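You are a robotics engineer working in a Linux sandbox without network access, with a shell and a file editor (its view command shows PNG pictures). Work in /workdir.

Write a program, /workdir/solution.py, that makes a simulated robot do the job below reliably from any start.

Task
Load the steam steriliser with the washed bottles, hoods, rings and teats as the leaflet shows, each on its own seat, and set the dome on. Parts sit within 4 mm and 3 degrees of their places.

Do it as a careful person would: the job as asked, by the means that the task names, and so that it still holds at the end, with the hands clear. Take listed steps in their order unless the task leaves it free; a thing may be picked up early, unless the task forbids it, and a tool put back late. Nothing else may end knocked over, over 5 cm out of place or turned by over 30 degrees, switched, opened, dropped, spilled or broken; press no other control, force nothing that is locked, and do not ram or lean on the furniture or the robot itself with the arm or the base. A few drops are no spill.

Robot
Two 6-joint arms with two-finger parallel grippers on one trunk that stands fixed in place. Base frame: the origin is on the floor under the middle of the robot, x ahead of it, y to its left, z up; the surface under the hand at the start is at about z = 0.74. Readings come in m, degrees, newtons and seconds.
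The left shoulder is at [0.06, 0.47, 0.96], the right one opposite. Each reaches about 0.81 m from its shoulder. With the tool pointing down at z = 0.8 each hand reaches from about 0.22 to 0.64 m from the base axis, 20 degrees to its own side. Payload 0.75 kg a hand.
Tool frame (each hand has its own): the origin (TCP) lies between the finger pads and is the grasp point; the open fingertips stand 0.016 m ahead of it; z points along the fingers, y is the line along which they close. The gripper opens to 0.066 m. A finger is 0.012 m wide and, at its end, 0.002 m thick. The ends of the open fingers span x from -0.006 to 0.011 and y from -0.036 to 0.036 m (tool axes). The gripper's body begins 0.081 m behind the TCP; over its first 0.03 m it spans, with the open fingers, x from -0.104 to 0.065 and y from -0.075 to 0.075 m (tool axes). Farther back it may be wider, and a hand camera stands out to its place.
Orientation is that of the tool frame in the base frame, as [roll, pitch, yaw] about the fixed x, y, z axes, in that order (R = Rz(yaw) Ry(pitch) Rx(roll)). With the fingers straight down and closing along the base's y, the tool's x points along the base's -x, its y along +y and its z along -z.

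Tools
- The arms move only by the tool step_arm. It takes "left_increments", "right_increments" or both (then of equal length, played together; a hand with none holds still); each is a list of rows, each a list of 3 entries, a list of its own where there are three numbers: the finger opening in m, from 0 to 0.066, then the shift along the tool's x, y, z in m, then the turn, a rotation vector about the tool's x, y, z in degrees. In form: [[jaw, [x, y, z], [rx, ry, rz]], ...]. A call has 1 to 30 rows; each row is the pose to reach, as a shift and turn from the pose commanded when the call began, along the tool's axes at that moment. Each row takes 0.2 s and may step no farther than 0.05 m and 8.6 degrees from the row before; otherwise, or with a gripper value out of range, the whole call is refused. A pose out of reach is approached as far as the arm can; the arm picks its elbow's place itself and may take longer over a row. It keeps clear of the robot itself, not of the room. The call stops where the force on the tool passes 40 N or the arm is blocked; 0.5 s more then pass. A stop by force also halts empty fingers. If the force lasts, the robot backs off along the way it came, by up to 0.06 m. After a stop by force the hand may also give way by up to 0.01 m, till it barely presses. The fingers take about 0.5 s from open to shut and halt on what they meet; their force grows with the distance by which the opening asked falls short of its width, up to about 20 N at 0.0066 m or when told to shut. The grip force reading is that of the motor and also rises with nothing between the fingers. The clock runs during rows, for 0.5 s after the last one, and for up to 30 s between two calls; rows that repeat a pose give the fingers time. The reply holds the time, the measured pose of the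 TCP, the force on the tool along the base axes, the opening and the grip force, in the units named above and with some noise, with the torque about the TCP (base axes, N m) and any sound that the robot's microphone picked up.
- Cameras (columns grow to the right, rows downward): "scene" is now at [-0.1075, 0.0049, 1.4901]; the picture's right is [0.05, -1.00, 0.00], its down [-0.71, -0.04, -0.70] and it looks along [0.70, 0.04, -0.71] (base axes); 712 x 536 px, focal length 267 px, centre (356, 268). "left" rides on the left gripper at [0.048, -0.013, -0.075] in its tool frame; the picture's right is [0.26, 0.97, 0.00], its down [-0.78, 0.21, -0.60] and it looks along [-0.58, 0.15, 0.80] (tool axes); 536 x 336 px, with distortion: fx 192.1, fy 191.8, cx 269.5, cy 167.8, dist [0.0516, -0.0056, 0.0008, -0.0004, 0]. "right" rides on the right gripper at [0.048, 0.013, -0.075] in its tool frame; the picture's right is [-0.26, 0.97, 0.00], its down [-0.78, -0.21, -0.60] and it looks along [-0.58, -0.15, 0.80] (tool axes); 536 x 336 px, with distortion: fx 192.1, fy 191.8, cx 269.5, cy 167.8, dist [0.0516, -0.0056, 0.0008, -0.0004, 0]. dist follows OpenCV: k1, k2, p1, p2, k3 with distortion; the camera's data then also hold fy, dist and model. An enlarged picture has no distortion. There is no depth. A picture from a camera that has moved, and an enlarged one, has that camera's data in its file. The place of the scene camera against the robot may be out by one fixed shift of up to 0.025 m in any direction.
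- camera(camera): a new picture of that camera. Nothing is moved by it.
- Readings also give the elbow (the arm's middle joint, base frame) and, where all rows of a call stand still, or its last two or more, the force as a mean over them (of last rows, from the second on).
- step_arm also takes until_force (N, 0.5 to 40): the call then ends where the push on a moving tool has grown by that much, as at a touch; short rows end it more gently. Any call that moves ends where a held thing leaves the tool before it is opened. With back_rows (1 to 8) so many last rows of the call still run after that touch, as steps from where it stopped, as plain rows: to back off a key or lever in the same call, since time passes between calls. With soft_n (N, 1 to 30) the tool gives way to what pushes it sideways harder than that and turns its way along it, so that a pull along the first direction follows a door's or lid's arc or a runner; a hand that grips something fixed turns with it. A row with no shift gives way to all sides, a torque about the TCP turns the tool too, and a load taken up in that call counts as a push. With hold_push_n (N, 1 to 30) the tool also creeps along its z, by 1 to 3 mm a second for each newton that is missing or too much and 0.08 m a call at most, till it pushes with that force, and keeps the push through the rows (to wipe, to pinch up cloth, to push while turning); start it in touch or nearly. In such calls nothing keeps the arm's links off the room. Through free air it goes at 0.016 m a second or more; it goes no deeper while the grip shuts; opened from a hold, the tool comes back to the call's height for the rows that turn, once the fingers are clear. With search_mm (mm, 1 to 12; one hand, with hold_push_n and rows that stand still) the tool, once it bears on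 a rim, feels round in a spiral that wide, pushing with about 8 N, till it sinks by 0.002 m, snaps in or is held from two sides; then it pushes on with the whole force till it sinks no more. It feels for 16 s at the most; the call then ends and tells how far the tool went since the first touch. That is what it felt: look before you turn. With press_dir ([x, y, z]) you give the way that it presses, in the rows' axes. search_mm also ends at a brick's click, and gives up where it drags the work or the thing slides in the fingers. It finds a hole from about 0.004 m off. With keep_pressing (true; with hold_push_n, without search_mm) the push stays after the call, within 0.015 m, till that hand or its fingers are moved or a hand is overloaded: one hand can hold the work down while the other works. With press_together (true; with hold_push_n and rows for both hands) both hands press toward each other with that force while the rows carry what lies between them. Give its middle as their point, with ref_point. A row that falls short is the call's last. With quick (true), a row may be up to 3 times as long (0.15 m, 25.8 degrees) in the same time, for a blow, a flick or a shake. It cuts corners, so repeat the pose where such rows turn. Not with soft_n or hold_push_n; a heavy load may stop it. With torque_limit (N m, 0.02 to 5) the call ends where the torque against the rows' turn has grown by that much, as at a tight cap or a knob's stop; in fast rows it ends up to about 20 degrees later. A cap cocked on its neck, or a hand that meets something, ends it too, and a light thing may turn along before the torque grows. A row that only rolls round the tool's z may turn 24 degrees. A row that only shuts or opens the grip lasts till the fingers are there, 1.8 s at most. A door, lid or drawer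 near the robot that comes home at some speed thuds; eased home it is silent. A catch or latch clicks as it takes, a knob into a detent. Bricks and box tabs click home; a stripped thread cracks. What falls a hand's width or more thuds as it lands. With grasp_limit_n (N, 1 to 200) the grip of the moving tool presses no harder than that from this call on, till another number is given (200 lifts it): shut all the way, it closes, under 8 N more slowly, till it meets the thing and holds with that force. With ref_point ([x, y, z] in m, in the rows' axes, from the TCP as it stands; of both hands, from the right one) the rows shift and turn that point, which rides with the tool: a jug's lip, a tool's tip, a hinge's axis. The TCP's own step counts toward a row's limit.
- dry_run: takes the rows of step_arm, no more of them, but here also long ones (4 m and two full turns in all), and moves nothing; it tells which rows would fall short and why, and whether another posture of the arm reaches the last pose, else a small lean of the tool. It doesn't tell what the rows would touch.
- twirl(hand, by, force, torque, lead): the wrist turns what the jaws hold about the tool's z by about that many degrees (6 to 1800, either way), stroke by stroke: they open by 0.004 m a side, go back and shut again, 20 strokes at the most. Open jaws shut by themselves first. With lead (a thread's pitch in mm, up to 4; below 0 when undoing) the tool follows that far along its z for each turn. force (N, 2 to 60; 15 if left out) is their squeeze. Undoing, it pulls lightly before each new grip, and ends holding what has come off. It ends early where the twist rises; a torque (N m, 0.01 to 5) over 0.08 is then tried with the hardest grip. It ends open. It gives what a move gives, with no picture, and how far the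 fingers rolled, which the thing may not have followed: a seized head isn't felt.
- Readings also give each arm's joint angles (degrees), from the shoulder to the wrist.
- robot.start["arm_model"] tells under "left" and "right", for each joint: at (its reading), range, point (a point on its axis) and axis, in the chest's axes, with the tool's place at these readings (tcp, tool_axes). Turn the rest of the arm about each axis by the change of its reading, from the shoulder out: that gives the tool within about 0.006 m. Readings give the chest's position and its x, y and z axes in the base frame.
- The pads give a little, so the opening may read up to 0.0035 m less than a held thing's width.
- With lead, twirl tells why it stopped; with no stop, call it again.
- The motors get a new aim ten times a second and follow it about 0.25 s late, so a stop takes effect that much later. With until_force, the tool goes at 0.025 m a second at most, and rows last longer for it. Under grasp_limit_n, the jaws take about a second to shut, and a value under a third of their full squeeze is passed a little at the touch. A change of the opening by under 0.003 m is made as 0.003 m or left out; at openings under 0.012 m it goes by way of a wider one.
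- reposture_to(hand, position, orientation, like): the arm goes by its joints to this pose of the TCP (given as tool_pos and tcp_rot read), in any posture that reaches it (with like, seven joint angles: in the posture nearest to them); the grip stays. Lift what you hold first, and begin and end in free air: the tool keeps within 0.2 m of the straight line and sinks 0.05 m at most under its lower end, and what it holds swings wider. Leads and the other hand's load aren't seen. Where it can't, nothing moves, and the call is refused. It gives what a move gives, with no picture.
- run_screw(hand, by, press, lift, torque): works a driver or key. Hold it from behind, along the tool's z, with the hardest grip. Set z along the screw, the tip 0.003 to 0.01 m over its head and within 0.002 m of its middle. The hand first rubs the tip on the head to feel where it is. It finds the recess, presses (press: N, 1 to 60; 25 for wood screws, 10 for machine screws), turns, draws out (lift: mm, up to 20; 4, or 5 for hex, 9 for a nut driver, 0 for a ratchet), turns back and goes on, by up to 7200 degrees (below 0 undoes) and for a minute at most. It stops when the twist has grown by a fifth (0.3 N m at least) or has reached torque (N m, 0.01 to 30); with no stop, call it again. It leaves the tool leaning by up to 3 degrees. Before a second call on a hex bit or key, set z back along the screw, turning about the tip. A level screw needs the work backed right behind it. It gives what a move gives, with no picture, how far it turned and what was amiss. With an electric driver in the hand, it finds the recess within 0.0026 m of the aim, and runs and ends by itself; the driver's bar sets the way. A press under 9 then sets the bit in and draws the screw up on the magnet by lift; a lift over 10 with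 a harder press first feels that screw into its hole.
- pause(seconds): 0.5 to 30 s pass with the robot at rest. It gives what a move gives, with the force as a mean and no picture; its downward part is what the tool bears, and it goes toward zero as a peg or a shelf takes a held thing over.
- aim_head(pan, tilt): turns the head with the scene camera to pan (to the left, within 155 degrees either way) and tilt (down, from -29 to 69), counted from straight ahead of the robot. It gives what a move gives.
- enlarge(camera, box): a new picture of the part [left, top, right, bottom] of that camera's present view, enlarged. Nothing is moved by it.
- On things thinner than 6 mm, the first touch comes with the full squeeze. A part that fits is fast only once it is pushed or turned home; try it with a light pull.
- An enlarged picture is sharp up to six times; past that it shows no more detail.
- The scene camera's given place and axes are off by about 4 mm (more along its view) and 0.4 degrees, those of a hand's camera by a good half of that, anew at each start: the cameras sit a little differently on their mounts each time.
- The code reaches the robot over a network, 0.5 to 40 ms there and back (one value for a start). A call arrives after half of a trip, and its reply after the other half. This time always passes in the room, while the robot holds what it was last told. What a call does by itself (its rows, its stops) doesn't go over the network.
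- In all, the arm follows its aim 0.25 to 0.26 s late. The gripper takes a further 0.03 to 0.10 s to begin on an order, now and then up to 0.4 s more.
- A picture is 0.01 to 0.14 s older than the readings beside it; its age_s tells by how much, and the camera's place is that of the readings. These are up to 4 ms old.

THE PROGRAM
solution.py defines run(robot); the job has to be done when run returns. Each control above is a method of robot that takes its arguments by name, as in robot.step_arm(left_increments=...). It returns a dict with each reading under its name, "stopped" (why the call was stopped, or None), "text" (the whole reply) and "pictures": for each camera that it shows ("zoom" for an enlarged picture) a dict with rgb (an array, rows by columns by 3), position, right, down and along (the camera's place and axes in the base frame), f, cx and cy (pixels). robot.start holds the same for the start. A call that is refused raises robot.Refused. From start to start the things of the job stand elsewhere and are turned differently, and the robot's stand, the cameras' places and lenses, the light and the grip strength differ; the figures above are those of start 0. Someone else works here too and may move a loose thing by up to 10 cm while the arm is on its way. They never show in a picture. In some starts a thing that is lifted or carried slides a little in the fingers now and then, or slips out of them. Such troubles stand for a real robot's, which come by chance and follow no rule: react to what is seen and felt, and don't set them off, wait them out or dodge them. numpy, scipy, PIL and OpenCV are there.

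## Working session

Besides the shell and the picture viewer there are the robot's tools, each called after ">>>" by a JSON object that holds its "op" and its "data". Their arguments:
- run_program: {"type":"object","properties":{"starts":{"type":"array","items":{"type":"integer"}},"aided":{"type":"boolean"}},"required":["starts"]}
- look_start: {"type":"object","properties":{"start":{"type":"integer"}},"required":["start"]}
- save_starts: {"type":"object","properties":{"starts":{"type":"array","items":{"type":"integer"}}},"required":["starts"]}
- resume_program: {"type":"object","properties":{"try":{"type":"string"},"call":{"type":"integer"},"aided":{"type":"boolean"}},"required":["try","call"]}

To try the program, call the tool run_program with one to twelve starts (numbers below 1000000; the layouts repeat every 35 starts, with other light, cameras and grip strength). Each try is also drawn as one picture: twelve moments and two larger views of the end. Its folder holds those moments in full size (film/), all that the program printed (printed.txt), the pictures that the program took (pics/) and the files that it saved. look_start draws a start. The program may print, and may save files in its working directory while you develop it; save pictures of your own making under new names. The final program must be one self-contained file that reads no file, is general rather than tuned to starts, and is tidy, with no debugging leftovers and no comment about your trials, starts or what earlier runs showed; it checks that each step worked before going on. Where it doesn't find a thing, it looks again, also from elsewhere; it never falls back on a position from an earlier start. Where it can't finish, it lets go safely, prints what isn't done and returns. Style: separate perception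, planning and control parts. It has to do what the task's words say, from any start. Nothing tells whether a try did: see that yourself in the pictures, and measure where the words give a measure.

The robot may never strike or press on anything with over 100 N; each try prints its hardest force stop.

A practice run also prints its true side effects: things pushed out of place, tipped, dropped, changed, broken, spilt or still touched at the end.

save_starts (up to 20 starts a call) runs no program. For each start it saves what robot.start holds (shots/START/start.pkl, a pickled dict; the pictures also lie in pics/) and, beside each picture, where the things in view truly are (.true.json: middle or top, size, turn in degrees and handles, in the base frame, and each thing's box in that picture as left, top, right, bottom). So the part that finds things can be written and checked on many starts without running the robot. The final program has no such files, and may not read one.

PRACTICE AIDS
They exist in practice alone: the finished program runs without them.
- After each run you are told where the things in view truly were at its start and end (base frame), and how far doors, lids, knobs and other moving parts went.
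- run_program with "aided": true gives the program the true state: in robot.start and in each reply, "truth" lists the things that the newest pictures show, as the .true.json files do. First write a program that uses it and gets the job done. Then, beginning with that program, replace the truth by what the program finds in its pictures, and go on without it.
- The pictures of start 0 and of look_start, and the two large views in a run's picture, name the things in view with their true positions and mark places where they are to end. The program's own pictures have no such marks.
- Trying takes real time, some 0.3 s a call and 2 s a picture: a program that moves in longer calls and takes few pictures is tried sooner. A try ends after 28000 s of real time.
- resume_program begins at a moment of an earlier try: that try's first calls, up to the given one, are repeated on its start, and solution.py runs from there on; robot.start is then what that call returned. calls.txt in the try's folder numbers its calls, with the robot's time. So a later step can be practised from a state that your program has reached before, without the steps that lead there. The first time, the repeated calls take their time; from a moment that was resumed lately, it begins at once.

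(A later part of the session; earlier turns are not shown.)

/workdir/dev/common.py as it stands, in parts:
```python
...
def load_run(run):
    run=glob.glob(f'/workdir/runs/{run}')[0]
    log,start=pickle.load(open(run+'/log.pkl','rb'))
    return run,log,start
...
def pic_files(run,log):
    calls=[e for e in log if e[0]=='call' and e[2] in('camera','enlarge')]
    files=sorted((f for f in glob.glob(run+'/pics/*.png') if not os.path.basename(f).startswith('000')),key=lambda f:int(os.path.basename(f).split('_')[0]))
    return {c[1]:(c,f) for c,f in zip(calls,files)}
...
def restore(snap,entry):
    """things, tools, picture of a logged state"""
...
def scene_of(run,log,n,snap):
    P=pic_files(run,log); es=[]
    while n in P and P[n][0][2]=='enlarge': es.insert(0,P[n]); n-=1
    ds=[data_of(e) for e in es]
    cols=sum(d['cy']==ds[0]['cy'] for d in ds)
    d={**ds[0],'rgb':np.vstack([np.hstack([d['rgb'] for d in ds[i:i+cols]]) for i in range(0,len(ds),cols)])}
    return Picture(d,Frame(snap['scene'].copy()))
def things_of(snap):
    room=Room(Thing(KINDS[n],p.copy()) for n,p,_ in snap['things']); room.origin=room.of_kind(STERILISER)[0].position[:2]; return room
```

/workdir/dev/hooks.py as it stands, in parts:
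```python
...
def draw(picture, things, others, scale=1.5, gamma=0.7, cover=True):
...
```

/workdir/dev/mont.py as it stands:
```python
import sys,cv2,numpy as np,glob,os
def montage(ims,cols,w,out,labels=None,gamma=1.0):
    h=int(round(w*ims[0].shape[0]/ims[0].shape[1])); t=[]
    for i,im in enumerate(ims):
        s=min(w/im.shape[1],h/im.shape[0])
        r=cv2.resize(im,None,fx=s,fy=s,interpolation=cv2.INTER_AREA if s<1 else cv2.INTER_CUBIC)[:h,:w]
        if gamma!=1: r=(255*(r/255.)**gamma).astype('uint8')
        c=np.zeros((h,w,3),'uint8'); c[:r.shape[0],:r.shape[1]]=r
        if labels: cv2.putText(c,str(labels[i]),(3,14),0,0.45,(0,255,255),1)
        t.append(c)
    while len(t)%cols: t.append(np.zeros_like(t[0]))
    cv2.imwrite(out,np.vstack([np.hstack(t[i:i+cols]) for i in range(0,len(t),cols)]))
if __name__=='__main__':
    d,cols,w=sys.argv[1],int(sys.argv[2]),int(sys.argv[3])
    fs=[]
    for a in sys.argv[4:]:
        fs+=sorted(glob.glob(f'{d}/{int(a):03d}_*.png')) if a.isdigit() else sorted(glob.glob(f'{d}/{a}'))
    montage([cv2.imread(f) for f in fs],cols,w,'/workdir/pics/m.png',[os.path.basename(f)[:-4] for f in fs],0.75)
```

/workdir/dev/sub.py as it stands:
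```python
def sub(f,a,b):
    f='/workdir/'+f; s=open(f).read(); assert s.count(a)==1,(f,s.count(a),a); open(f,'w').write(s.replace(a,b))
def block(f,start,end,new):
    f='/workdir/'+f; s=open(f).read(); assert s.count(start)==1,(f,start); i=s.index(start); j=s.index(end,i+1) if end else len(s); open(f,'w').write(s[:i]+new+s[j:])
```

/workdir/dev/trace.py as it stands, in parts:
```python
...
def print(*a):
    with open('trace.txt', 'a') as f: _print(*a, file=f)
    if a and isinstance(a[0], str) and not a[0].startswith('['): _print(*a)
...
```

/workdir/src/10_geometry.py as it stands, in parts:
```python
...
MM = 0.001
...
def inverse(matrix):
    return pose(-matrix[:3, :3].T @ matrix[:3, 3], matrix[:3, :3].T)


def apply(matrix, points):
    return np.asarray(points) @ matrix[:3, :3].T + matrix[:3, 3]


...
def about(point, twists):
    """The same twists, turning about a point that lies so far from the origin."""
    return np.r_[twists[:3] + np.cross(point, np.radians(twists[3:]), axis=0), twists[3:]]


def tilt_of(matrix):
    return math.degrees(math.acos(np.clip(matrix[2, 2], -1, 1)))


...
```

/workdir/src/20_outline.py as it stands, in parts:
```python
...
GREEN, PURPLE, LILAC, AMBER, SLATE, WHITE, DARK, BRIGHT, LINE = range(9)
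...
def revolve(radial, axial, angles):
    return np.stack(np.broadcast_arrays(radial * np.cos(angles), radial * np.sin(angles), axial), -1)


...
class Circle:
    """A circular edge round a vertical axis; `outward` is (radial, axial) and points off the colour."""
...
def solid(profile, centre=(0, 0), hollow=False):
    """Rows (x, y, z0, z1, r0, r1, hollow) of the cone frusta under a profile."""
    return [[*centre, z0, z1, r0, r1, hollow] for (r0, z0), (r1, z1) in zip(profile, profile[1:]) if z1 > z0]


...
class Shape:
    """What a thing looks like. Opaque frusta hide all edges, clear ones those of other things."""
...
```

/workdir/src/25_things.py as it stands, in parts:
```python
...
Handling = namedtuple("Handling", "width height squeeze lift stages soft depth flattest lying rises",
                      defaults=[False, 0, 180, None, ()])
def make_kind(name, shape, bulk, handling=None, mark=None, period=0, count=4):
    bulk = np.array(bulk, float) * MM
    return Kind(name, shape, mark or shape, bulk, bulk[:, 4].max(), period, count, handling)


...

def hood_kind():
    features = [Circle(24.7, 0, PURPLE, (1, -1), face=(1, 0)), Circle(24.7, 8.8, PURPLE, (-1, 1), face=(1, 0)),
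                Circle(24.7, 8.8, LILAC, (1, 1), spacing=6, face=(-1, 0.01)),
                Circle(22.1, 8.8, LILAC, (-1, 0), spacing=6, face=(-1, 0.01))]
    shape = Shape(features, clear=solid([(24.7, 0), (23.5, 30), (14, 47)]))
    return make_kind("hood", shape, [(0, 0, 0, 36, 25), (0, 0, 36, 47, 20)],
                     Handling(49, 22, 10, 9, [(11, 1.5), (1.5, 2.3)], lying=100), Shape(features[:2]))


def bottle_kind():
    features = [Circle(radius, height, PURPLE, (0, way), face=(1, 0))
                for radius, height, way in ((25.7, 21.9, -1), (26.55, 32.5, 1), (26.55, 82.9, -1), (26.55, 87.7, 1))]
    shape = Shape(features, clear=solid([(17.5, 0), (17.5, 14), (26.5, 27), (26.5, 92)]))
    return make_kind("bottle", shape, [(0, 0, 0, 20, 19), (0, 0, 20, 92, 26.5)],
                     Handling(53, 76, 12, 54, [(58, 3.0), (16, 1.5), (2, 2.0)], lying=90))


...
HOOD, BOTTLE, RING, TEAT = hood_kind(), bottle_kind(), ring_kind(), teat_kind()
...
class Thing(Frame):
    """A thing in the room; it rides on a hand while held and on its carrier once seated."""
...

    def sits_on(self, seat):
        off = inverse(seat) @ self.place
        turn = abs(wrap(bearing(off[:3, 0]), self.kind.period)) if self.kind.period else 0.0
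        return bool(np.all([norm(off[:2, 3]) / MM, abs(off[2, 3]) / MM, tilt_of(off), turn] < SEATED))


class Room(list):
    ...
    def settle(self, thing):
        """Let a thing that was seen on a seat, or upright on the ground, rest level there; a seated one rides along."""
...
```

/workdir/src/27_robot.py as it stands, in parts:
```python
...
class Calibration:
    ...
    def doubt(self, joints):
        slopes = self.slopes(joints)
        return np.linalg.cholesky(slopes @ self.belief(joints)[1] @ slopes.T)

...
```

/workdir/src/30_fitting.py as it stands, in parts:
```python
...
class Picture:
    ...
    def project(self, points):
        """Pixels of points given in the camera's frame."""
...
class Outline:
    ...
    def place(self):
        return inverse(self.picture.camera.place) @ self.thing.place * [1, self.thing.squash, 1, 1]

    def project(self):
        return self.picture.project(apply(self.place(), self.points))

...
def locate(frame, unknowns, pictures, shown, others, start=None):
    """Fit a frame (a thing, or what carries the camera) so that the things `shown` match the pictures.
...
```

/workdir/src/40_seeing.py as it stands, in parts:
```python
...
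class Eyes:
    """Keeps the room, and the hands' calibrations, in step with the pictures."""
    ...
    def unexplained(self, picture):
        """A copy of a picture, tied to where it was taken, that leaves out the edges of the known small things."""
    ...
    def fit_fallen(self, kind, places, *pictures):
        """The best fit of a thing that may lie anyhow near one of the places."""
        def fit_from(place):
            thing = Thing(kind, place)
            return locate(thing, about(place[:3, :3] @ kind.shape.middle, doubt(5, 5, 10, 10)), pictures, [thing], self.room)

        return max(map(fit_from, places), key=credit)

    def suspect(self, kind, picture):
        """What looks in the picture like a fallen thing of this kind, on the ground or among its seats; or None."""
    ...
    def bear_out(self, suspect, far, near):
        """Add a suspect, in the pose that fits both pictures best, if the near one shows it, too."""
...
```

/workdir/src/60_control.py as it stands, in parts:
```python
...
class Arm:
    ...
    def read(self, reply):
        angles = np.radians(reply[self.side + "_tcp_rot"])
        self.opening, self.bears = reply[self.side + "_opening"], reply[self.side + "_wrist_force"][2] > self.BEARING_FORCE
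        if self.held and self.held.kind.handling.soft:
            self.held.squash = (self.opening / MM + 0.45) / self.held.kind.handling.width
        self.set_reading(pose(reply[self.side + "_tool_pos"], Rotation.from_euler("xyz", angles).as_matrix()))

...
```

```bash
cd /workdir && cat src/20_outline.py && cat dev/slip.py && cat dev/common.py
```

```text
# =====================================================================================
# Shapes: the edges that a thing shows to a camera, and what it hides
# =====================================================================================

# An edge is told by a contrast: weights of log red, green and blue, and the step that counts as sure.
GREEN, PURPLE, LILAC, AMBER, SLATE, WHITE, DARK, BRIGHT, LINE = range(9)
CONTRASTS = np.array([
    [-1.0, 1.0, 0.0, 0.12],
    [0.0, -1.0, 1.0, 0.16],
    [0.0, -1.0, 1.0, 0.08],
    [1.0, 0.0, -1.0, 0.35],
    [-1.0, 0.0, 1.0, 0.30],
    [1.0, -1.0, 0.0, 0.16],
    [-0.33, -0.34, -0.33, 0.35],
    [0.33, 0.34, 0.33, 0.25],
    [0.33, 0.34, 0.33, 0.10],
])
Edges = namedtuple("Edges", "points tangents outward kinds facing")


def revolve(radial, axial, angles):
    return np.stack(np.broadcast_arrays(radial * np.cos(angles), radial * np.sin(angles), axial), -1)


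def spread(length, spacing):
    count = max(1, int(length / spacing + 0.5))
    return (np.arange(count) + 0.5) / count


class Circle:
    """A circular edge round a vertical axis; `outward` is (radial, axial) and points off the colour."""

    def __init__(self, radius, height, kind, outward=(1, 0), centre=(0, 0), spacing=3, face=(0, 1)):
        angles = 2 * np.pi * spread(2 * np.pi * radius, spacing)
        self.points = (revolve(radius, height, angles) + [*centre, 0]) * MM
        self.tangents = revolve(1.0, 0.0, angles + np.pi / 2)
        self.outward = revolve(*outward, angles)
        self.face = revolve(*face, angles)
        self.kinds = np.full(len(angles), kind)

    def edges(self, eye):
        facing = np.sum(self.face * (eye - self.points), 1) > 0
        return Edges(self.points, self.tangents, self.outward, self.kinds, facing)


class Lathe:
    """Outline of a turned shape. The profile (radius, height in mm) runs outward, up and inward."""

    def __init__(self, profile, kind, centre=(0, 0), spacing=3):
        self.profile = np.array(profile, float) * MM
        self.centre = np.array([*centre, 0.0]) * MM
        self.kind = kind
        steps = np.diff(self.profile, axis=0)
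        lengths = np.linalg.norm(steps, axis=1)
        normals = np.c_[steps[:, 1], -steps[:, 0]] / lengths[:, None]
        corners = []
        for i in range(1, len(steps)):
            if steps[i - 1, 0] * steps[i, 1] > steps[i - 1, 1] * steps[i, 0]:
                angles = 2 * np.pi * spread(2 * np.pi * self.profile[i, 0], spacing * MM)
                corners.append([revolve(*self.profile[i], angles), revolve(1.0, 0.0, angles + np.pi / 2),
                                revolve(*normals[i - 1], angles), revolve(*normals[i], angles)])
        self.corners = [np.concatenate(column) for column in zip(*corners)]
        self.walls = np.array([[*(self.profile[i] + share * steps[i]), *normals[i], side]
                               for i in np.flatnonzero(normals[:, 0] > 0.05)
                               for share in spread(lengths[i], spacing * MM) for side in (-1, 1)])

    def edges(self, eye):
        eye = eye - self.centre
        points, tangents, before, after = self.corners
        grazed = (np.sum(before * (eye - points), 1) > 0) != (np.sum(after * (eye - points), 1) > 0)
        radius, height, radial, axial, side = self.walls.T
        cosine = (radial * radius - axial * (eye[2] - height)) / (radial * max(math.hypot(*eye[:2]), 1e-6))
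        angles = math.atan2(eye[1], eye[0]) + side * np.arccos(np.clip(cosine, -1, 1))
        points = np.r_[points, revolve(radius, height, angles)] + self.centre
        return Edges(points, np.r_[tangents, revolve(-axial, radial, angles)],
                     np.r_[before + after, revolve(radial, axial, angles)],
                     np.full(len(points), self.kind), np.r_[grazed, np.abs(cosine) < 0.95])


class Block:
    """Outline of a square shape. The profile is (half width, height) in mm, from the bottom up."""

    def __init__(self, profile, kind, spacing=2):
        self.kind = kind
        profile = np.array([(0, profile[0][1]), *profile, (0, profile[-1][1])], float)
        steps = np.diff(profile, axis=0)
        normals = np.c_[steps[:, 1], -steps[:, 0]] / np.linalg.norm(steps, axis=1, keepdims=True)
        rows = []
        for side in np.arange(4) * np.pi / 2:
            def corner(level, turn):
                return revolve(profile[level, 0] * math.sqrt(2), profile[level, 1], side + turn * np.pi / 4)

            for i in range(1, len(profile) - 1):
                face = revolve(*normals[i], side)
                rows.append([corner(i, -1), corner(i, 1), revolve(*normals[i - 1], side), face])
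                if i < len(profile) - 2:
                    rows.append([corner(i, 1), corner(i + 1, 1), face, revolve(*normals[i], side + np.pi / 2)])
        self.samples = np.array([[(start + share * (end - start)) * MM, (end - start) / norm(end - start), one, other]
                                 for start, end, one, other in rows for share in spread(norm(end - start), spacing)])

    def edges(self, eye):
        points, tangents, one, other = np.moveaxis(self.samples, 1, 0)
        grazed = (np.sum(one * (eye - points), 1) > 0) != (np.sum(other * (eye - points), 1) > 0)
        return Edges(points, tangents, one + other, np.full(len(points), self.kind), grazed)


class Wire:
    """Straight edges, each given as (start, end, outward) in mm."""

    def __init__(self, segments, kind, spacing=1.5):
        self.kind = kind
        self.samples = np.array([[(start + share * (end - start)) * MM, (end - start) / norm(end - start), outward]
                                 for start, end, outward in np.array(segments, float)
                                 for share in spread(norm(end - start), spacing)])

    def edges(self, eye):
        points, tangents, outward = np.moveaxis(self.samples, 1, 0)
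        return Edges(points, tangents, outward, np.full(len(points), self.kind), np.ones(len(points), bool))


def solid(profile, centre=(0, 0), hollow=False):
    """Rows (x, y, z0, z1, r0, r1, hollow) of the cone frusta under a profile."""
    return [[*centre, z0, z1, r0, r1, hollow] for (r0, z0), (r1, z1) in zip(profile, profile[1:]) if z1 > z0]


def hidden_by(frusta, points, eye):
    """Which of the points cannot be seen from the eye for the frusta."""
    x, y, z0, z1, r0, r1, hollow = frusta.T[:, None, :]
    ray = eye - points
    rise = np.where(np.abs(ray[:, 2:]) < 1e-9, 1e-9, ray[:, 2:])
    skin = 1.5 * MM / np.linalg.norm(ray, axis=1, keepdims=True)
    enter, leave = np.sort([(z0 - points[:, 2:]) / rise, (z1 - points[:, 2:]) / rise], axis=0)
    enter, leave = np.maximum(enter, skin), np.minimum(leave, 1.0)
    slope = (r1 - r0) / (z1 - z0)
    radius = r0 + slope * (points[:, 2:] - z0) - 0.4 * MM * (1 - hollow)
    dx, dy = points[:, :1] - x, points[:, 1:2] - y
    a = ray[:, :1] ** 2 + ray[:, 1:2] ** 2 - (slope * rise) ** 2
    b = dx * ray[:, :1] + dy * ray[:, 1:2] - radius * slope * rise
    nearest = np.clip(-b / np.where(a > 1e-12, a, 1e-12), enter, leave)
    depth = np.array([(a * t + 2 * b) * t + dx**2 + dy**2 - radius**2 for t in (enter, nearest, leave)])
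    return ((enter < leave) & (depth.min(0) < 0) & ((hollow == 0) | (depth.max(0) > 0))).any(1)


class Shape:
    """What a thing looks like. Opaque frusta hide all edges, clear ones those of other things."""

    def __init__(self, features, opaque=(), clear=()):
        self.features = features
        self.opaque, self.body = (np.array(rows, float).reshape(-1, 7) * ([MM] * 6 + [1])
                                  for rows in (opaque, [*opaque, *clear]))
        points = np.r_[self.edges(np.array([1.0, 0.0, 1.0])).points, self.body[:, [4, 1, 2]], self.body[:, [5, 1, 3]]]
        self.middle = (points[:, 2].min() + points[:, 2].max()) / 2 * UP
        self.radius = np.linalg.norm(points - self.middle, axis=1).max()

    def edges(self, eye):
        return Edges(*(np.concatenate(column) for column in zip(*(each.edges(eye) for each in self.features))))


# ---- development: let parts fall on their way, and go on with the job
DEV = {}
@patch(Job, 'come_over')
def _(old, self, move, carrier):
    arm, kind, rng = move.arm, move.thing.kind, DEV['rng']
    DEV['picks'][kind.name] = DEV['picks'].get(kind.name, 0) + 1
    left = len(self.room.free_seats(kind))
    if kind.count > 1 and left in DEV['when'].get(kind.name, ()) and not any(map(self.room.has_fallen, [t for t in self.room.loose(kind) if t is not arm.held])) and DEV.get('last') != (kind.name, left):
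        DEV['last'] = (kind.name, left)
        goal = move.goal @ move.grip; u = rng.uniform(0.1, 1.3)
        margin = TRAVEL_MARGIN + 2 * max(arm.uncertainty(arm.tool.place), arm.uncertainty(goal))
        path, _ = self.planner.route(arm, arm.tool.place, goal, margin, arm.held, inverse(arm.held.local), leeway=LEEWAY)
        arm.follow(path[:max(1, int(u * len(path)))], FAST)
        print(tag(), 'LET FALL', kind.name, 'u %.2f' % u, arm.held.position)
        arm.set_jaw(open_width(kind)); arm.set_jaw(0.0)
    return old(self, move, carrier)
@patch(Eyes, 'suspect')
def _(old, self, kind, picture):
    t = time.time(); s = old(self, kind, picture)
    print(tag(), 'SUSPECT', kind.name, s and (fm(s.position, 3), 'tilt %.0f' % tilt_of(s.place)), 't %.0f' % (time.time() - t))
    return s
@patch(Eyes, 'bear_out')
def _(old, self, suspect, far, near):
    n = len(self.room) + 1; old(self, suspect, far, near); s = self.room[-1]
    print(tag(), 'BORNE', suspect.kind.name, len(self.room) == n and (fm(s.position, 3), 'tilt %.0f' % tilt_of(s.place)))
    cv2.imwrite('b%03d.jpg' % STATE['robot'].n, draw(near, self.room, self.room))
@patch(Planner, 'next_move')
def _(old, self, things, goal):
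    t = time.time(); m = old(self, things, goal)
    if m is None or self.room.has_fallen(m.thing) or time.time() - t > 20:
        print(tag(), 'PLAN', m and 'tilts %.0f -> %.0f' % (tilt_of(m.start), tilt_of(m.goal)), 't %.0f' % (time.time() - t))
        LOG.append(('state', STATE['robot'].n, 'plan', snapshot(DEV['job'].eyes)))
    return m
@patch(Room, 'undone')
def _(old, self):
    return [entry for entry in old(self) if entry[0] is DEV['kind']]
def _run(robot):
    global MOST_IDLE_ROUNDS
    MOST_IDLE_ROUNDS = 4
    seed = int(robot.start['left_tool_pos'][0] * 1e5) + int(robot.start['right_tool_pos'][1] * -1e4)
    DEV.update(rng=np.random.default_rng(seed), picks={}); STATE['pics'] = True
    kinds, DEV['when'] = PLANS[MODE[seed % len(MODE)]]
    job = DEV['job'] = Job(robot)
    for DEV['kind'] in kinds:
        job.run()
PLANS = [([HOOD, BOTTLE], dict(hood=(3, 1), bottle=(3, 1))), ([RACK, RING, TEAT], dict(ring=(3, 1), teat=(3, 1)))]
MODE = [0]
import pickle,glob,json,sys,os,time
for _f in sorted(glob.glob('/workdir/src/*.py')): exec(open(_f).read())
exec(open('/workdir/dev/hooks.py').read().split('# ---- patches')[0])
sys.path.insert(0,'/workdir/dev')
from mont import montage
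def load_run(run):
    run=glob.glob(f'/workdir/runs/{run}')[0]
    log,start=pickle.load(open(run+'/log.pkl','rb'))
    return run,log,start
def pic_data(run,entry):
    (c,d),=entry[4]['pictures'].items()
    f=glob.glob(f'{run}/pics/{entry[1]+1:03d}_{c}.*g')[0]
    return {**d,'rgb':cv2.imread(f)[:,:,::-1].copy()}
def mosaic(run,entries):
    ds=[pic_data(run,e) for e in entries]
    cols=sum(d['cy']==ds[0]['cy'] for d in ds)
    return {**ds[0],'rgb':np.vstack([np.hstack([d['rgb'] for d in ds[i:i+cols]]) for i in range(0,len(ds),cols)])}
KINDS={k.name:k for k in (TRAY,STERILISER,RACK,DOME,HOOD,BOTTLE,RING,TEAT)}
def truth_things(truth):
    out=[]
    for t in truth:
        k=[k for n,k in KINDS.items() if n in t['name']][-1] if 'dome' not in t['name'] else DOME
        out.append(Thing(k,upright([*t['centre'][:2],TABLE+(k.count>1)*.004],t['yaw']+90 if k.period else 0)))
    return out
def ba(make,G,free,views,its=(5,3,2,2),spread_=None):
    """make(G)->list of shapes (one per thing in each view); views: (picture, things, frame, unknowns)"""
    for reach in its:
        H=np.eye(len(free))*.05; g=np.zeros(len(free)); keep=[]; st=[]
        base=make(G); alts=[make({**G,k:G[k]+1e-4}) for k in free]
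        for pic,things,shown,frame,U in views:
            for t in things:
                if t.kind.name in base: t.shape=base[t.kind.name]
            A=np.eye(U.shape[1]); B=np.zeros((U.shape[1],len(free))); bp=np.zeros(U.shape[1]); home=frame.local
            for t in shown:
                o=Outline(pic,t,things)
                if len(o)<5: continue
                off,sure=o.match(reach); eye=inverse(o.place())[:3,3]; Jp=[]
                for u in U.T:
                    frame.local=twisted(home,u*1e-4); Jp.append(np.sum((o.project()-o.pixels)*o.normals,1)/1e-4)
                frame.local=home; Jp=np.array(Jp).T; Jg=np.zeros((len(o),len(free)))
                if t.kind.name in base:
                    allp=t.shape.edges(eye).points; idx=[np.argmin(np.abs(allp-p).sum(1)) for p in o.points]
                    for i,a in enumerate(alts):
                        q=a[t.kind.name].edges(eye).points
                        if len(q)==len(allp): Jg[:,i]=np.sum((pic.project(apply(o.place(),q[idx]))-o.pixels)*o.normals,1)/1e-4
                w=sure**2/(1+(off/max(.6,reach/2))**2)**2
                A+=Jp.T@(w[:,None]*Jp); B+=Jp.T@(w[:,None]*Jg); bp+=Jp.T@(w*off); H+=Jg.T@(w[:,None]*Jg); g+=Jg.T@(w*off)
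                st.append((np.sqrt((w*off**2).sum()/(w.sum()+1e-9)),((sure>.4)&(abs(off)<1.2)).mean()))
            Ai=np.linalg.inv(A); H-=B.T@Ai@B; g-=B.T@Ai@bp; keep.append((frame,U,Ai,B,bp))
        d=np.linalg.solve(H,g)
        for k,x in zip(free,d): G[k]+=x
        for frame,U,Ai,B,bp in keep: frame.local=twisted(frame.local,U@(Ai@(bp-B@d)))
    print('rms,support',np.mean(st,0)); print(', '.join(f'{k}={G[k]:.2f}({s:.2f})' for k,s in zip(free,np.sqrt(np.diag(np.linalg.inv(H))))))
def pic_files(run,log):
    calls=[e for e in log if e[0]=='call' and e[2] in('camera','enlarge')]
    files=sorted((f for f in glob.glob(run+'/pics/*.png') if not os.path.basename(f).startswith('000')),key=lambda f:int(os.path.basename(f).split('_')[0]))
    return {c[1]:(c,f) for c,f in zip(calls,files)}
def data_of(entry):
    c,f=entry; (k,d),=c[4]['pictures'].items()
    return {**d,'rgb':cv2.imread(f)[:,:,::-1].copy()}
def restore(snap,entry):
    """things, tools, picture of a logged state"""
    side=entry[0][3]['camera']; tools={s:Frame(v[0].copy()) for s,v in snap['arms'].items()}
    things=[]
    for n,p,par in snap['things']:
        t=Thing(KINDS[n],p.copy())
        if par: t.attach(tools[par[0]])
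        things.append(t)
    pic=Picture(data_of(entry),Frame(snap['arms'][side][1].copy(),tools[side]))
    for prism in finger_prisms(snap['arms'][side][3]): pic.cover(apply(tools[side].place,prism.reshape(-1,3)))
    return things,tools,pic
def scene_of(run,log,n,snap):
    P=pic_files(run,log); es=[]
    while n in P and P[n][0][2]=='enlarge': es.insert(0,P[n]); n-=1
    ds=[data_of(e) for e in es]
    cols=sum(d['cy']==ds[0]['cy'] for d in ds)
    d={**ds[0],'rgb':np.vstack([np.hstack([d['rgb'] for d in ds[i:i+cols]]) for i in range(0,len(ds),cols)])}
    return Picture(d,Frame(snap['scene'].copy()))
def things_of(snap):
    room=Room(Thing(KINDS[n],p.copy()) for n,p,_ in snap['things']); room.origin=room.of_kind(STERILISER)[0].position[:2]; return room
```

```bash
cd /workdir && cat > dev/o11.py <<'E'
exec(open('/workdir/dev/common.py').read())
ims=[]
for name,ns,nn,true,S in (('042_start120',82,104,(0.489,0.267,0.769),(.426,.1)),('042_start121',73,95,(0.582,0.123,0.762),(.426,.05)),('042_start122',78,104,(0.461,0.243,0.766),(.376,.05)),('042_start123',73,108,(0.46,0.269,0.767),(.376,.1))):
    run,log,start=load_run(name); P=pic_files(run,log)
    snap=[e[3] for e in log if e[0]=='state' and e[1]==ns and e[2]=='survey'][0]; pic=scene_of(run,log,ns,snap); room=things_of(snap)
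    for t in sorted(room,key=lambda t:t.kind.count): room.settle(t)
    E=Eyes.__new__(Eyes); E.room=room; far=E.unexplained(pic); s=E.suspect(HOOD,far); off=np.r_[room.origin-S,0]
    fit=E.fit_fallen(HOOD,[s.place],far)
    print(name,'origin',room.origin,'suspect',s.position,dict(fit.found).values(),dict(fit.expected).values(), [t.kind.name for t in room])
    c=pic.project(apply(inverse(pic.camera.place),s.position)).astype(int)
    c2=pic.project(apply(inverse(pic.camera.place),np.array(true)+off)).astype(int)
    im=draw(pic,[s],room,3)
    im0=draw(pic,[],room,3)
    ims.append(np.vstack([im[3*c[1]-150:3*c[1]+150,3*c[0]-150:3*c[0]+150],im0[3*c2[1]-150:3*c2[1]+150,3*c2[0]-150:3*c2[0]+150]]))
cv2.imwrite('pics/m1.png',np.hstack(ims))
E
python3 dev/o11.py
```

```text
042_start120 origin [0.4105 0.1065] suspect [0.4662 0.0022 0.7702] dict_values([23]) dict_values([25]) ['steriliser', 'tray', 'dome', 'rack', 'ring', 'ring', 'ring', 'ring', 'teat', 'teat', 'teat', 'teat', 'bottle', 'bottle', 'bottle', 'bottle', 'hood', 'hood', 'hood']
042_start121 origin [0.4222 0.0524] suspect [0.453  0.167  0.7723] dict_values([22]) dict_values([25]) ['steriliser', 'tray', 'dome', 'rack', 'ring', 'ring', 'ring', 'ring', 'teat', 'teat', 'teat', 'teat', 'bottle', 'bottle', 'bottle', 'bottle', 'hood', 'hood', 'hood']
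042_start122 origin [0.3886 0.0494] suspect [ 0.3946 -0.0533  0.7656] dict_values([21]) dict_values([25]) ['steriliser', 'tray', 'dome', 'rack', 'ring', 'ring', 'ring', 'ring', 'teat', 'teat', 'teat', 'teat', 'bottle', 'bottle', 'bottle', 'bottle', 'hood', 'hood', 'hood']
042_start123 origin [0.36   0.0938] suspect [ 0.4387 -0.0006  0.7727] dict_values([23]) dict_values([25]) ['steriliser', 'tray', 'dome', 'rack', 'ring', 'ring', 'ring', 'ring', 'teat', 'teat', 'teat', 'teat', 'bottle', 'bottle', 'bottle', 'bottle', 'hood', 'hood', 'hood']
```

View /workdir/pics/m1.png

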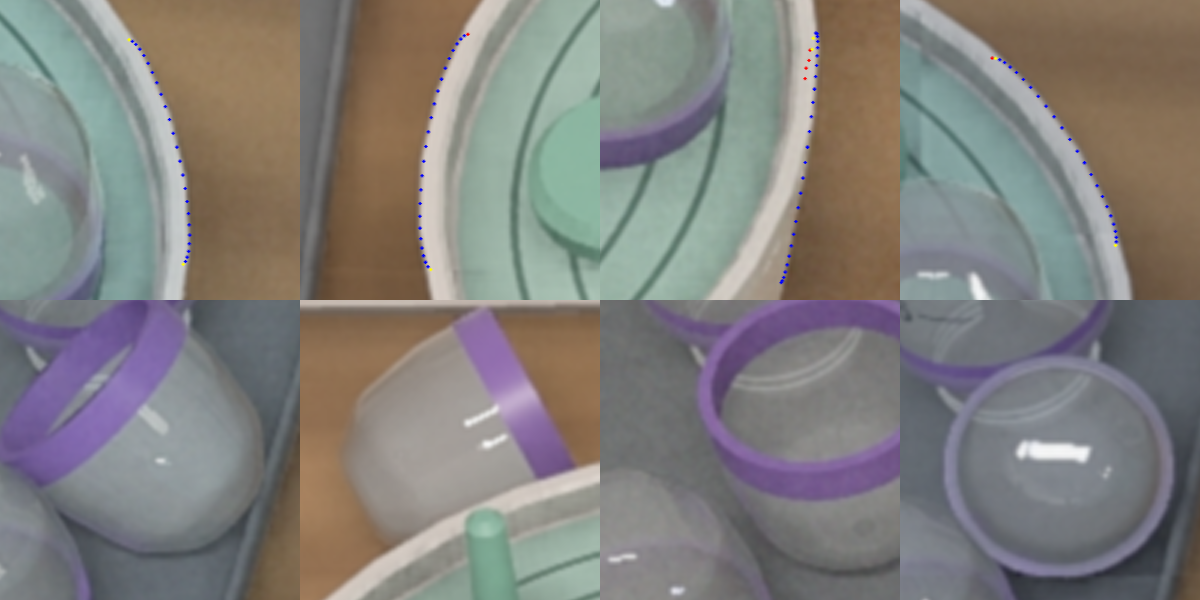

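```bash
cd /workdir && cp -r src old/src_ctx13a && cat > /tmp/e1.py <<'E'
exec(open('/workdir/dev/sub.py').read())
sub('src/25_things.py','''    def sits_on(self, seat):
''','''    def encloses(self, point):
        x, y, z0, z1, radius = self.kind.bulk.T
        point = apply(inverse(self.place), point)
        return bool(np.any((z0 < point[2]) & (point[2] < z1) & (np.hypot(point[0] - x, point[1] - y) < radius)))

    def sits_on(self, seat):
''')
sub('src/40_seeing.py','''            thing = Thing(kind, place)
            return locate(thing, about(place[:3, :3] @ kind.shape.middle, doubt(5, 5, 10, 10)), pictures, [thing], self.room)
''','''            thing = Thing(kind, place)
            fit = locate(thing, about(place[:3, :3] @ kind.shape.middle, doubt(5, 5, 10, 10)), pictures, [thing], self.room)
            impossible = any(other.encloses(apply(fit.local, kind.shape.middle)) for other in self.room)
            return fit._replace(found=Counter()) if impossible else fit
''')
E
python3 /tmp/e1.py && timeout 550 python3 dev/o10.py 2>&1 | tail -20
```

```text
042_start120 suspect (array([-94., -43.,  -1.]), 'tilt 91') 4s
   from near (array([ 0.,  2., -0.]), 'tilt 82')
   borne None
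042_start121 suspect (array([2., 5., 8.]), 'tilt 105') 4s
   from near (array([-2.,  3.,  8.]), 'tilt 106')
   borne (array([2., 6., 7.]), 'tilt 105')
042_start122 suspect (array([ -81., -319.,   -2.]), 'tilt 93') 4s
   from near (array([ 17., -26.,   8.]), 'tilt 22')
   borne None
042_start123 suspect (array([-48., -51.,   1.]), 'tilt 104') 4s
   from near (array([ 171., -238.,    2.]), 'tilt 107')
   borne None
```

```bash
cd /workdir && for i in 1 2 3 4 5 6 7 8 9; do echo "-- o$i: $(head -1 dev/o$i.py | cut -c1-150) $(wc -l < dev/o$i.py)"; done; ls runs | tr '\n' ' ' | cut -c1-1500; echo; grep -h -E "SUSPECT|BORNE" runs/04[012]*/trace.txt | wc -l
```

```text
-- o1: exec(open('/workdir/dev/common.py').read()) 11
-- o2: # why no plan, for a logged 'plan' state 23
-- o3: _n=__name__; __name__='x' 18
-- o4: # numbers of edge points of things as found in surveys 9
-- o5: # phantoms: hide each seated small thing of a survey from the room, and see what ground fits it gives rise to 16
-- o6: # support of empty seats 14
-- o7: _n=__name__; __name__='x' 12
-- o8: exec(open('/workdir/dev/common.py').read()) 13
-- o9: exec(open('/workdir/dev/common.py').read()) 10
023_start19 023_start35 023_start40 023_start43 023_start46 023_start48 024_start36 025_start37 025_start44 026_start37 027_start38 027_start39 027_start41 027_start42 027_start45 027_start47 027_start49 027_start51 028_start50 028_start52 028_start53 028_start54 028_start70 028_start71 028_start72 028_start73 028_start74 028_start75 029_start76 029_start77 029_start78 029_start79 030_start77 030_start79 030_start80 030_start81 031_start82 031_start83 031_start84 031_start85 031_start86 031_start87 031_start88 031_start89 032_start20 032_start21 032_start22 032_start23 032_start24 032_start25 034_start126 034_start21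 034_start56 034_start91 035_start105 035_start110 035_start113 035_start119 035_start124 035_start161 036_start107 036_start111 036_start196 036_start55 036_start57 036_start58 036_start59 036_start60 037_start57 037_start92 038_start127 038_start142 038_start90 038_start93 039_start106 039_start94 039_start95 040_start108 040_start109 040_start112 040_start114 041_start115 041_start116 041_start117 041_start118 042_start120 042_start121 042_start122 042_start123 043_start121 044_start123 044_start21 

88
```

```bash
cd /workdir && for d in runs/039* runs/040* runs/041* runs/042*; do echo "== $d"; grep -E "LET FALL|SUSPECT|BORNE" $d/trace.txt | cut -c1-110 | head -12; done 2>/dev/null | head -120
```

```text
== runs/039_start106
[62 103s] LET FALL ring u 0.63 [0.3985 0.2071 0.9534]
[95 144s] LET FALL ring u 0.40 [0.411  0.2792 0.9228]
[129 189s] LET FALL ring u 1.36 [0.3532 0.1044 0.9277]
[161 232s] LET FALL ring u 1.31 [0.4169 0.1694 0.9279]
== runs/039_start94
[90 138s] LET FALL ring u 1.03 [0.4303 0.1452 0.9522]
[121 181s] LET FALL ring u 1.12 [0.37   0.2111 0.9536]
[152 219s] LET FALL ring u 0.20 [0.3255 0.3154 0.9338]
[183 259s] LET FALL teat u 0.17 [0.2784 0.4491 0.803 ]
[216 297s] LET FALL teat u 0.86 [0.3199 0.1727 0.9522]
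[247 337s] LET FALL teat u 0.99 [0.4031 0.1972 0.9545]
[280 375s] LET FALL teat u 1.27 [0.3203 0.1927 0.9549]
== runs/039_start95
[59 95s] LET FALL ring u 0.86 [0.4946 0.1628 0.9577]
[89 141s] LET FALL ring u 0.82 [0.44   0.1168 0.9544]
[121 187s] LET FALL ring u 1.35 [0.4438 0.1654 0.9414]
[149 226s] LET FALL ring u 0.92 [0.3924 0.1486 0.9597]
[180 272s] LET FALL teat u 1.13 [0.4945 0.0604 0.9544]
[211 318s] LET FALL teat u 1.37 [0.4904 0.1512 0.9469]
[240 363s] LET FALL teat u 1.14 [0.4013 0.0574 0.955 ]
[271 404s] LET FALL teat u 1.47 [0.3981 0.1489 0.9333]
== runs/040_start108
[55 104s] LET FALL hood u 0.65 [0.447  0.2402 0.9384]
[81 146s] LET FALL hood u 0.43 [0.3827 0.2728 0.9113]
[106 183s] LET FALL hood u 0.20 [0.4297 0.2846 0.8617]
== runs/040_start109
[28 61s] LET FALL hood u 1.30 [ 0.4746 -0.0376  0.936 ]
[61 115s] LET FALL hood u 1.22 [0.4072 0.0347 0.9415]
[93 166s] LET FALL hood u 1.46 [0.476  0.1041 0.8697]
[126 215s] LET FALL hood u 0.78 [0.4367 0.0947 0.939 ]
[156 259s] LET FALL bottle u 0.35 [0.5766 0.3083 0.851 ]
[190 304s] LET FALL bottle u 0.25 [0.5675 0.306  0.851 ]
[220 347s] LET FALL bottle u 0.78 [0.5478 0.1447 0.9383]
== runs/040_start112
[187 297s] LET FALL bottle u 1.25 [0.3379 0.0567 0.8688]
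[213 341s] LET FALL bottle u 1.17 [0.3387 0.1613 0.9327]
[239 380s] LET FALL bottle u 0.94 [0.4465 0.1835 0.9356]
== runs/040_start114
[32 60s] LET FALL hood u 1.48 [0.5456 0.1138 0.899 ]
[64 105s] LET FALL hood u 0.75 [0.4859 0.267  0.9368]
[97 149s] LET FALL hood u 0.84 [0.4227 0.1634 0.9357]
[132 198s] LET FALL hood u 1.48 [0.4765 0.0357 0.847 ]
[164 243s] LET FALL bottle u 0.47 [0.5638 0.3274 0.8485]
[199 285s] LET FALL bottle u 0.49 [0.5652 0.3293 0.8488]
[234 327s] LET FALL bottle u 0.45 [0.5353 0.2098 0.935 ]
== runs/041_start115
[122 163s] LET FALL ring u 0.62 [0.386  0.1975 0.9545]
[289 471s] LET FALL teat u 1.24 [0.3172 0.0081 0.9567]
[353 554s] LET FALL teat u 0.29 [0.2723 0.3819 0.8028]
[370 573s] SUSPECT teat ('(0.287 0.395 0.764)', 'tilt 110') t 9
[374 589s] BORNE teat ('(0.287 0.396 0.762)', 'tilt 110')
== runs/041_start116
[114 154s] LET FALL ring u 1.05 [0.5359 0.0482 0.9568]
[177 233s] LET FALL ring u 1.01 [0.4719 0.1105 0.9531]
[272 388s] LET FALL teat u 1.25 [0.4316 0.0051 0.9583]
[290 406s] SUSPECT teat ('(0.419 0.006 0.924)', 'tilt 102') t 14
[294 424s] BORNE teat ('(0.433 0.006 0.909)', 'tilt 16')
[377 525s] LET FALL teat u 0.18 [0.3666 0.2303 0.9157]
== runs/041_start117
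[140 189s] LET FALL ring u 1.13 [0.4298 0.0538 0.9372]
[200 268s] LET FALL ring u 0.62 [0.3547 0.2676 0.9225]
[306 396s] LET FALL teat u 0.59 [0.2944 0.1879 0.9507]
[324 415s] SUSPECT teat ('(0.193 0.422 0.758)', 'tilt 107') t 8
[328 429s] BORNE teat False
[413 541s] SUSPECT teat ('(0.193 0.448 0.759)', 'tilt 104') t 10
[417 556s] BORNE teat False
[431 579s] SUSPECT teat ('(0.287 0.168 0.765)', 'tilt 118') t 10
[435 597s] BORNE teat ('(0.292 0.169 0.757)', 'tilt 106')
== runs/041_start118
[134 153s] LET FALL ring u 0.72 [0.4551 0.1587 0.9542]
[156 173s] SUSPECT ring ('(0.390 0.258 0.771)', 'tilt 158') t 9
[160 190s] BORNE ring ('(0.395 0.261 0.764)', 'tilt 159')
[322 551s] LET FALL teat u 0.41 [0.4196 0.3252 0.8913]
[420 668s] LET FALL teat u 0.39 [0.3772 0.2415 0.9301]
[441 685s] SUSPECT teat ('(0.375 0.175 0.763)', 'tilt 111') t 10
[445 705s] BORNE teat ('(0.378 0.176 0.759)', 'tilt 111')
== runs/042_start120
[61 103s] LET FALL hood u 0.68 [0.4696 0.2273 0.9397]
[82 123s] SUSPECT hood ('(0.504 0.294 0.752)', 'tilt 42') t 2
[86 134s] BORNE hood False
[88 138s] SUSPECT hood ('(0.769 0.112 0.752)', 'tilt 22') t 1
[92 149s] BORNE hood False
[94 153s] SUSPECT hood ('(0.536 0.003 0.753)', 'tilt 43') t 2
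[98 162s] BORNE hood False
[100 166s] SUSPECT hood ('(0.490 0.286 0.755)', 'tilt 38') t 1
[104 172s] BORNE hood ('(0.481 0.285 0.771)', 'tilt 41')
[303 387s] LET FALL bottle u 0.80 [0.4011 0.1499 0.9346]
[324 407s] SUSPECT bottle ('(0.283 0.190 0.766)', 'tilt 86') t 9
[328 425s] BORNE bottle ('(0.284 0.190 0.764)', 'tilt 86')
== runs/042_start121
[55 103s] LET FALL hood u 1.16 [0.4958 0.0578 0.9394]
[73 121s] SUSPECT hood None t 2
[75 130s] SUSPECT hood ('(0.634 0.084 0.752)', 'tilt 40') t 1
[79 141s] BORNE hood False
[81 145s] SUSPECT hood ('(0.542 -0.070 0.752)', 'tilt 38') t 1
[88 168s] BORNE hood False
[91 180s] SUSPECT hood ('(0.591 0.107 0.754)', 'tilt 34') t 1
[95 187s] BORNE hood False
[97 193s] SUSPECT hood ('(0.469 0.706 0.752)', 'tilt 36') t 1
[101 199s] BORNE hood False
[103 204s] SUSPECT hood ('(0.229 0.709 0.751)', 'tilt 36') t 1
[198 325s] LET FALL bottle u 1.19 [0.3647 0.     0.9317]
== runs/042_start122
[60 106s] LET FALL hood u 0.69 [0.455  0.1713 0.9416]
[78 126s] SUSPECT hood ('(0.499 0.232 0.749)', 'tilt 11') t 2
[82 137s] BORNE hood False
[84 141s] SUSPECT hood ('(0.589 -0.142 0.741)', 'tilt 20') t 1
[91 163s] BORNE hood False
[94 176s] SUSPECT hood ('(0.493 0.232 0.749)', 'tilt 16') t 1
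[98 182s] BORNE hood False
[100 185s] SUSPECT hood ('(0.482 0.214 0.752)', 'tilt 22') t 1
[104 190s] BORNE hood ('(0.479 0.218 0.754)', 'tilt 26')
[238 360s] LET FALL bottle u 0.70 [0.3994 0.1308 0.9342]
[256 380s] SUSPECT bottle ('(0.444 0.169 0.769)', 'tilt 89') t 10
[260 400s] BORNE bottle ('(0.447 0.170 0.766)', 'tilt 89')
== runs/042_start123
[55 101s] LET FALL hood u 0.69 [0.4232 0.2176 0.9375]
[73 122s] SUSPECT hood ('(0.457 0.269 0.743)', 'tilt 21') t 2
[77 133s] BORNE hood False
```

```bash
cd /workdir && cat > /tmp/e2.py <<'E'
exec(open('/workdir/dev/sub.py').read())
sub('src/20_outline.py','''    """A circular edge round a vertical axis; `outward` is (radial, axial) and points off the colour."""

    def __init__(self, radius, height, kind, outward=(1, 0), centre=(0, 0), spacing=3, face=(0, 1)):
''','''    """A circular edge round a vertical axis. Directions are (radial, axial): `outward` points off the colour,
    and the edge is seen where all its `faces` are turned to the eye."""

    def __init__(self, radius, height, kind, outward=(1, 0), spacing=3, faces=((0, 1),)):
''')
sub('src/20_outline.py','''        self.points = (revolve(radius, height, angles) + [*centre, 0]) * MM
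''','''        self.points = revolve(radius, height, angles) * MM
''')
sub('src/20_outline.py','''        self.face = revolve(*face, angles)
''','''        self.faces = np.array([revolve(*face, angles) for face in faces])
''')
sub('src/20_outline.py','''        facing = np.sum(self.face * (eye - self.points), 1) > 0
''','''        facing = np.all(np.sum(self.faces * (eye - self.points), 2) > 0, 0)
''')
block('src/25_things.py','def hood_kind','def bottle_kind','''def hood_kind():
    near, far, above, below = (1, 0), (-1, 0.01), (0, 1), (0, -1)
    band = [Circle(24.7, 0, PURPLE, (1, -1), faces=[near, above]), Circle(24.7, 8.8, PURPLE, (-1, 1), faces=[near]),
            Circle(24.7, 0, PURPLE, (1, -1), faces=[far, below]), Circle(22.1, 0, PURPLE, (-1, -1), faces=[near, below]),
            Circle(22.1, 8.8, PURPLE, (-1, 1), faces=[far, below])]
    faint = [Circle(24.7, 8.8, LILAC, (1, 1), 6, [far, above]), Circle(22.1, 8.8, LILAC, (-1, 0), 6, [far, above])]
    shape = Shape(band + faint, clear=solid([(24.7, 0), (23.5, 30), (14, 47)]))
    return make_kind("hood", shape, [(0, 0, 0, 36, 25), (0, 0, 36, 47, 20)],
                     Handling(49, 22, 10, 9, [(11, 1.5), (1.5, 2.3)], lying=100), Shape(band))


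''')
sub('src/25_things.py','(0, way), face=(1, 0))','(0, way), faces=[(1, 0)])')
E
grep -n "Circle(" src/*.py | cut -c1-170; python3 /tmp/e2.py; cat > dev/o12.py <<'E'
# fallen things, from logged pictures
exec(open('/workdir/dev/common.py').read())
CASES=[('042_start120',82,104,HOOD,(0.489,0.267,0.769),(.426,.1)),('042_start121',73,95,HOOD,(0.582,0.123,0.762),(.426,.05)),('042_start122',78,104,HOOD,(0.461,0.243,0.766),(.376,.05)),('042_start123',73,108,HOOD,(0.46,0.269,0.767),(.376,.1)),
('041_start115',370,374,TEAT,(0.287,0.396,0.762),None),('041_start116',290,294,TEAT,(0.433,0.006,0.909),None),('041_start118',156,160,RING,(0.395,0.261,0.764),None),('041_start118',441,445,TEAT,(0.378,0.176,0.759),None),
('042_start120',324,328,BOTTLE,(0.284,0.190,0.764),None),('042_start122',256,260,BOTTLE,(0.447,0.170,0.766),None)]
if len(sys.argv)>1: CASES=[CASES[int(a)] for a in sys.argv[1:]]
ims=[]
for name,ns,nn,kind,true,S in CASES:
    run,log,start=load_run(name); P=pic_files(run,log)
    snap=[e[3] for e in log if e[0]=='state' and e[1]==ns and e[2]=='survey'][0]; pic=scene_of(run,log,ns,snap); room=things_of(snap)
    for t in sorted(room,key=lambda t:t.kind.count): room.settle(t)
    E=Eyes.__new__(Eyes); E.room=room; far=E.unexplained(pic); t0=time.time(); s=E.suspect(kind,far); off=np.r_[room.origin-S,0] if S else np.zeros(3)
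    def show(t,p):
        if not t: return None
        f=E.fit_fallen(kind,[t.place],p)
        return '%s tilt %.0f %d/%d'%(((apply(t.place,[0,0,.0235*bool(S)])-off-true)*1000).round(0),tilt_of(t.place),sum(f.found.values()),sum(f.expected.values()))
    near=restore([e[3] for e in log if e[0]=='state' and e[1]==nn][0],P[nn])[2]; un=E.unexplained(near)
    s2=E.suspect(kind,un); line=f'{name} {kind.name} far {show(s,far)} | near {show(s2,un)}'
    n=len(room); E.bear_out(s or s2,far,near); b=room.pop() if len(room)>n else None; print(line,'| borne',show(b,un),flush=True)
    c=pic.project(apply(inverse(pic.camera.place),np.array(true)+off)).astype(int); sh=[t for t in (b or s2,) if t]
    ims.append(np.hstack([draw(near,sh,room,1.2),cv2.resize(draw(pic,sh,room,2)[2*c[1]-150:2*c[1]+150,2*c[0]-150:2*c[0]+150],(403,403))]))
if len(ims)>=4: cv2.imwrite('pics/m1.png',np.vstack([np.hstack(ims[:2]),np.hstack(ims[2:4])]))
E
timeout 570 python3 dev/o12.py
```

```text
src/25_things.py:64:    rim = [Circle(111.97, FLOOR + 8, BRIGHT, spacing=6), Circle(107.07, FLOOR + 8, BRIGHT, (-1, 0), spacing=6)]
src/25_things.py:66:                *(Circle(20.5 + 10.61 * i, FLOOR, LINE, spacing=6) for i in range(8)),
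src/25_things.py:72:    mark = Shape([Circle(107.07, FLOOR + 8, WHITE, (-1, 0)), rim[0], Lathe(turned[-1][0], GREEN)])
src/25_things.py:99:    features = [Circle(24.7, 0, PURPLE, (1, -1), face=(1, 0)), Circle(24.7, 8.8, PURPLE, (-1, 1), face=(1, 0)),
src/25_things.py:100:                Circle(24.7, 8.8, LILAC, (1, 1), spacing=6, face=(-1, 0.01)),
src/25_things.py:101:                Circle(22.1, 8.8, LILAC, (-1, 0), spacing=6, face=(-1, 0.01))]
src/25_things.py:108:    features = [Circle(radius, height, PURPLE, (0, way), face=(1, 0))
src/25_things.py:117:    shape = Shape([Lathe(profile, PURPLE), Circle(13.67, 20.4, BRIGHT, (-1, 0))], solid(profile))
042_start120 hood far [-20.   3.  -4.] tilt 123 33/48 | near [25. 13. -1.] tilt 99 42/76 | borne None
042_start121 hood far [2. 5. 8.] tilt 105 36/52 | near [-2.  3.  8.] tilt 106 40/48 | borne [4. 5. 6.] tilt 106 37/48
042_start122 hood far [29. -8.  4.] tilt 95 64/84 | near [ 17. -26.   8.] tilt 22 39/48 | borne None
042_start123 hood far [-87. -71.  64.] tilt 108 51/98 | near [ 159. -251.    4.] tilt 155 23/46 | borne None
041_start115 teat far [-0. -1.  2.] tilt 110 72/80 | near [ 1.  0. -0.] tilt 111 91/103 | borne [0. 0. 0.] tilt 110 91/103
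041_start116 teat far [-14.  -0.  15.] tilt 102 54/68 | near [-10.   9.  16.] tilt 101 46/62 | borne [0. 0. 0.] tilt 16 73/83
041_start118 ring far [-4. -2.  5.] tilt 158 42/60 | near [1. 1. 0.] tilt 171 41/47 | borne [1. 1. 0.] tilt 168 40/46
041_start118 teat far [-3. -1.  4.] tilt 111 66/90 | near [-2.  1.  2.] tilt 117 68/89 | borne [-0.  0.  0.] tilt 111 68/90
042_start120 bottle far [-1.  0.  1.] tilt 86 90/107 | near [ 2. -1. -2.] tilt 84 78/100 | borne [-0.  0.  0.] tilt 86 83/102
042_start122 bottle far [-3. -1.  3.] tilt 89 55/67 | near [-2.  1.  2.] tilt 90 74/102 | borne [-0. -0. -0.] tilt 89 74/100
```

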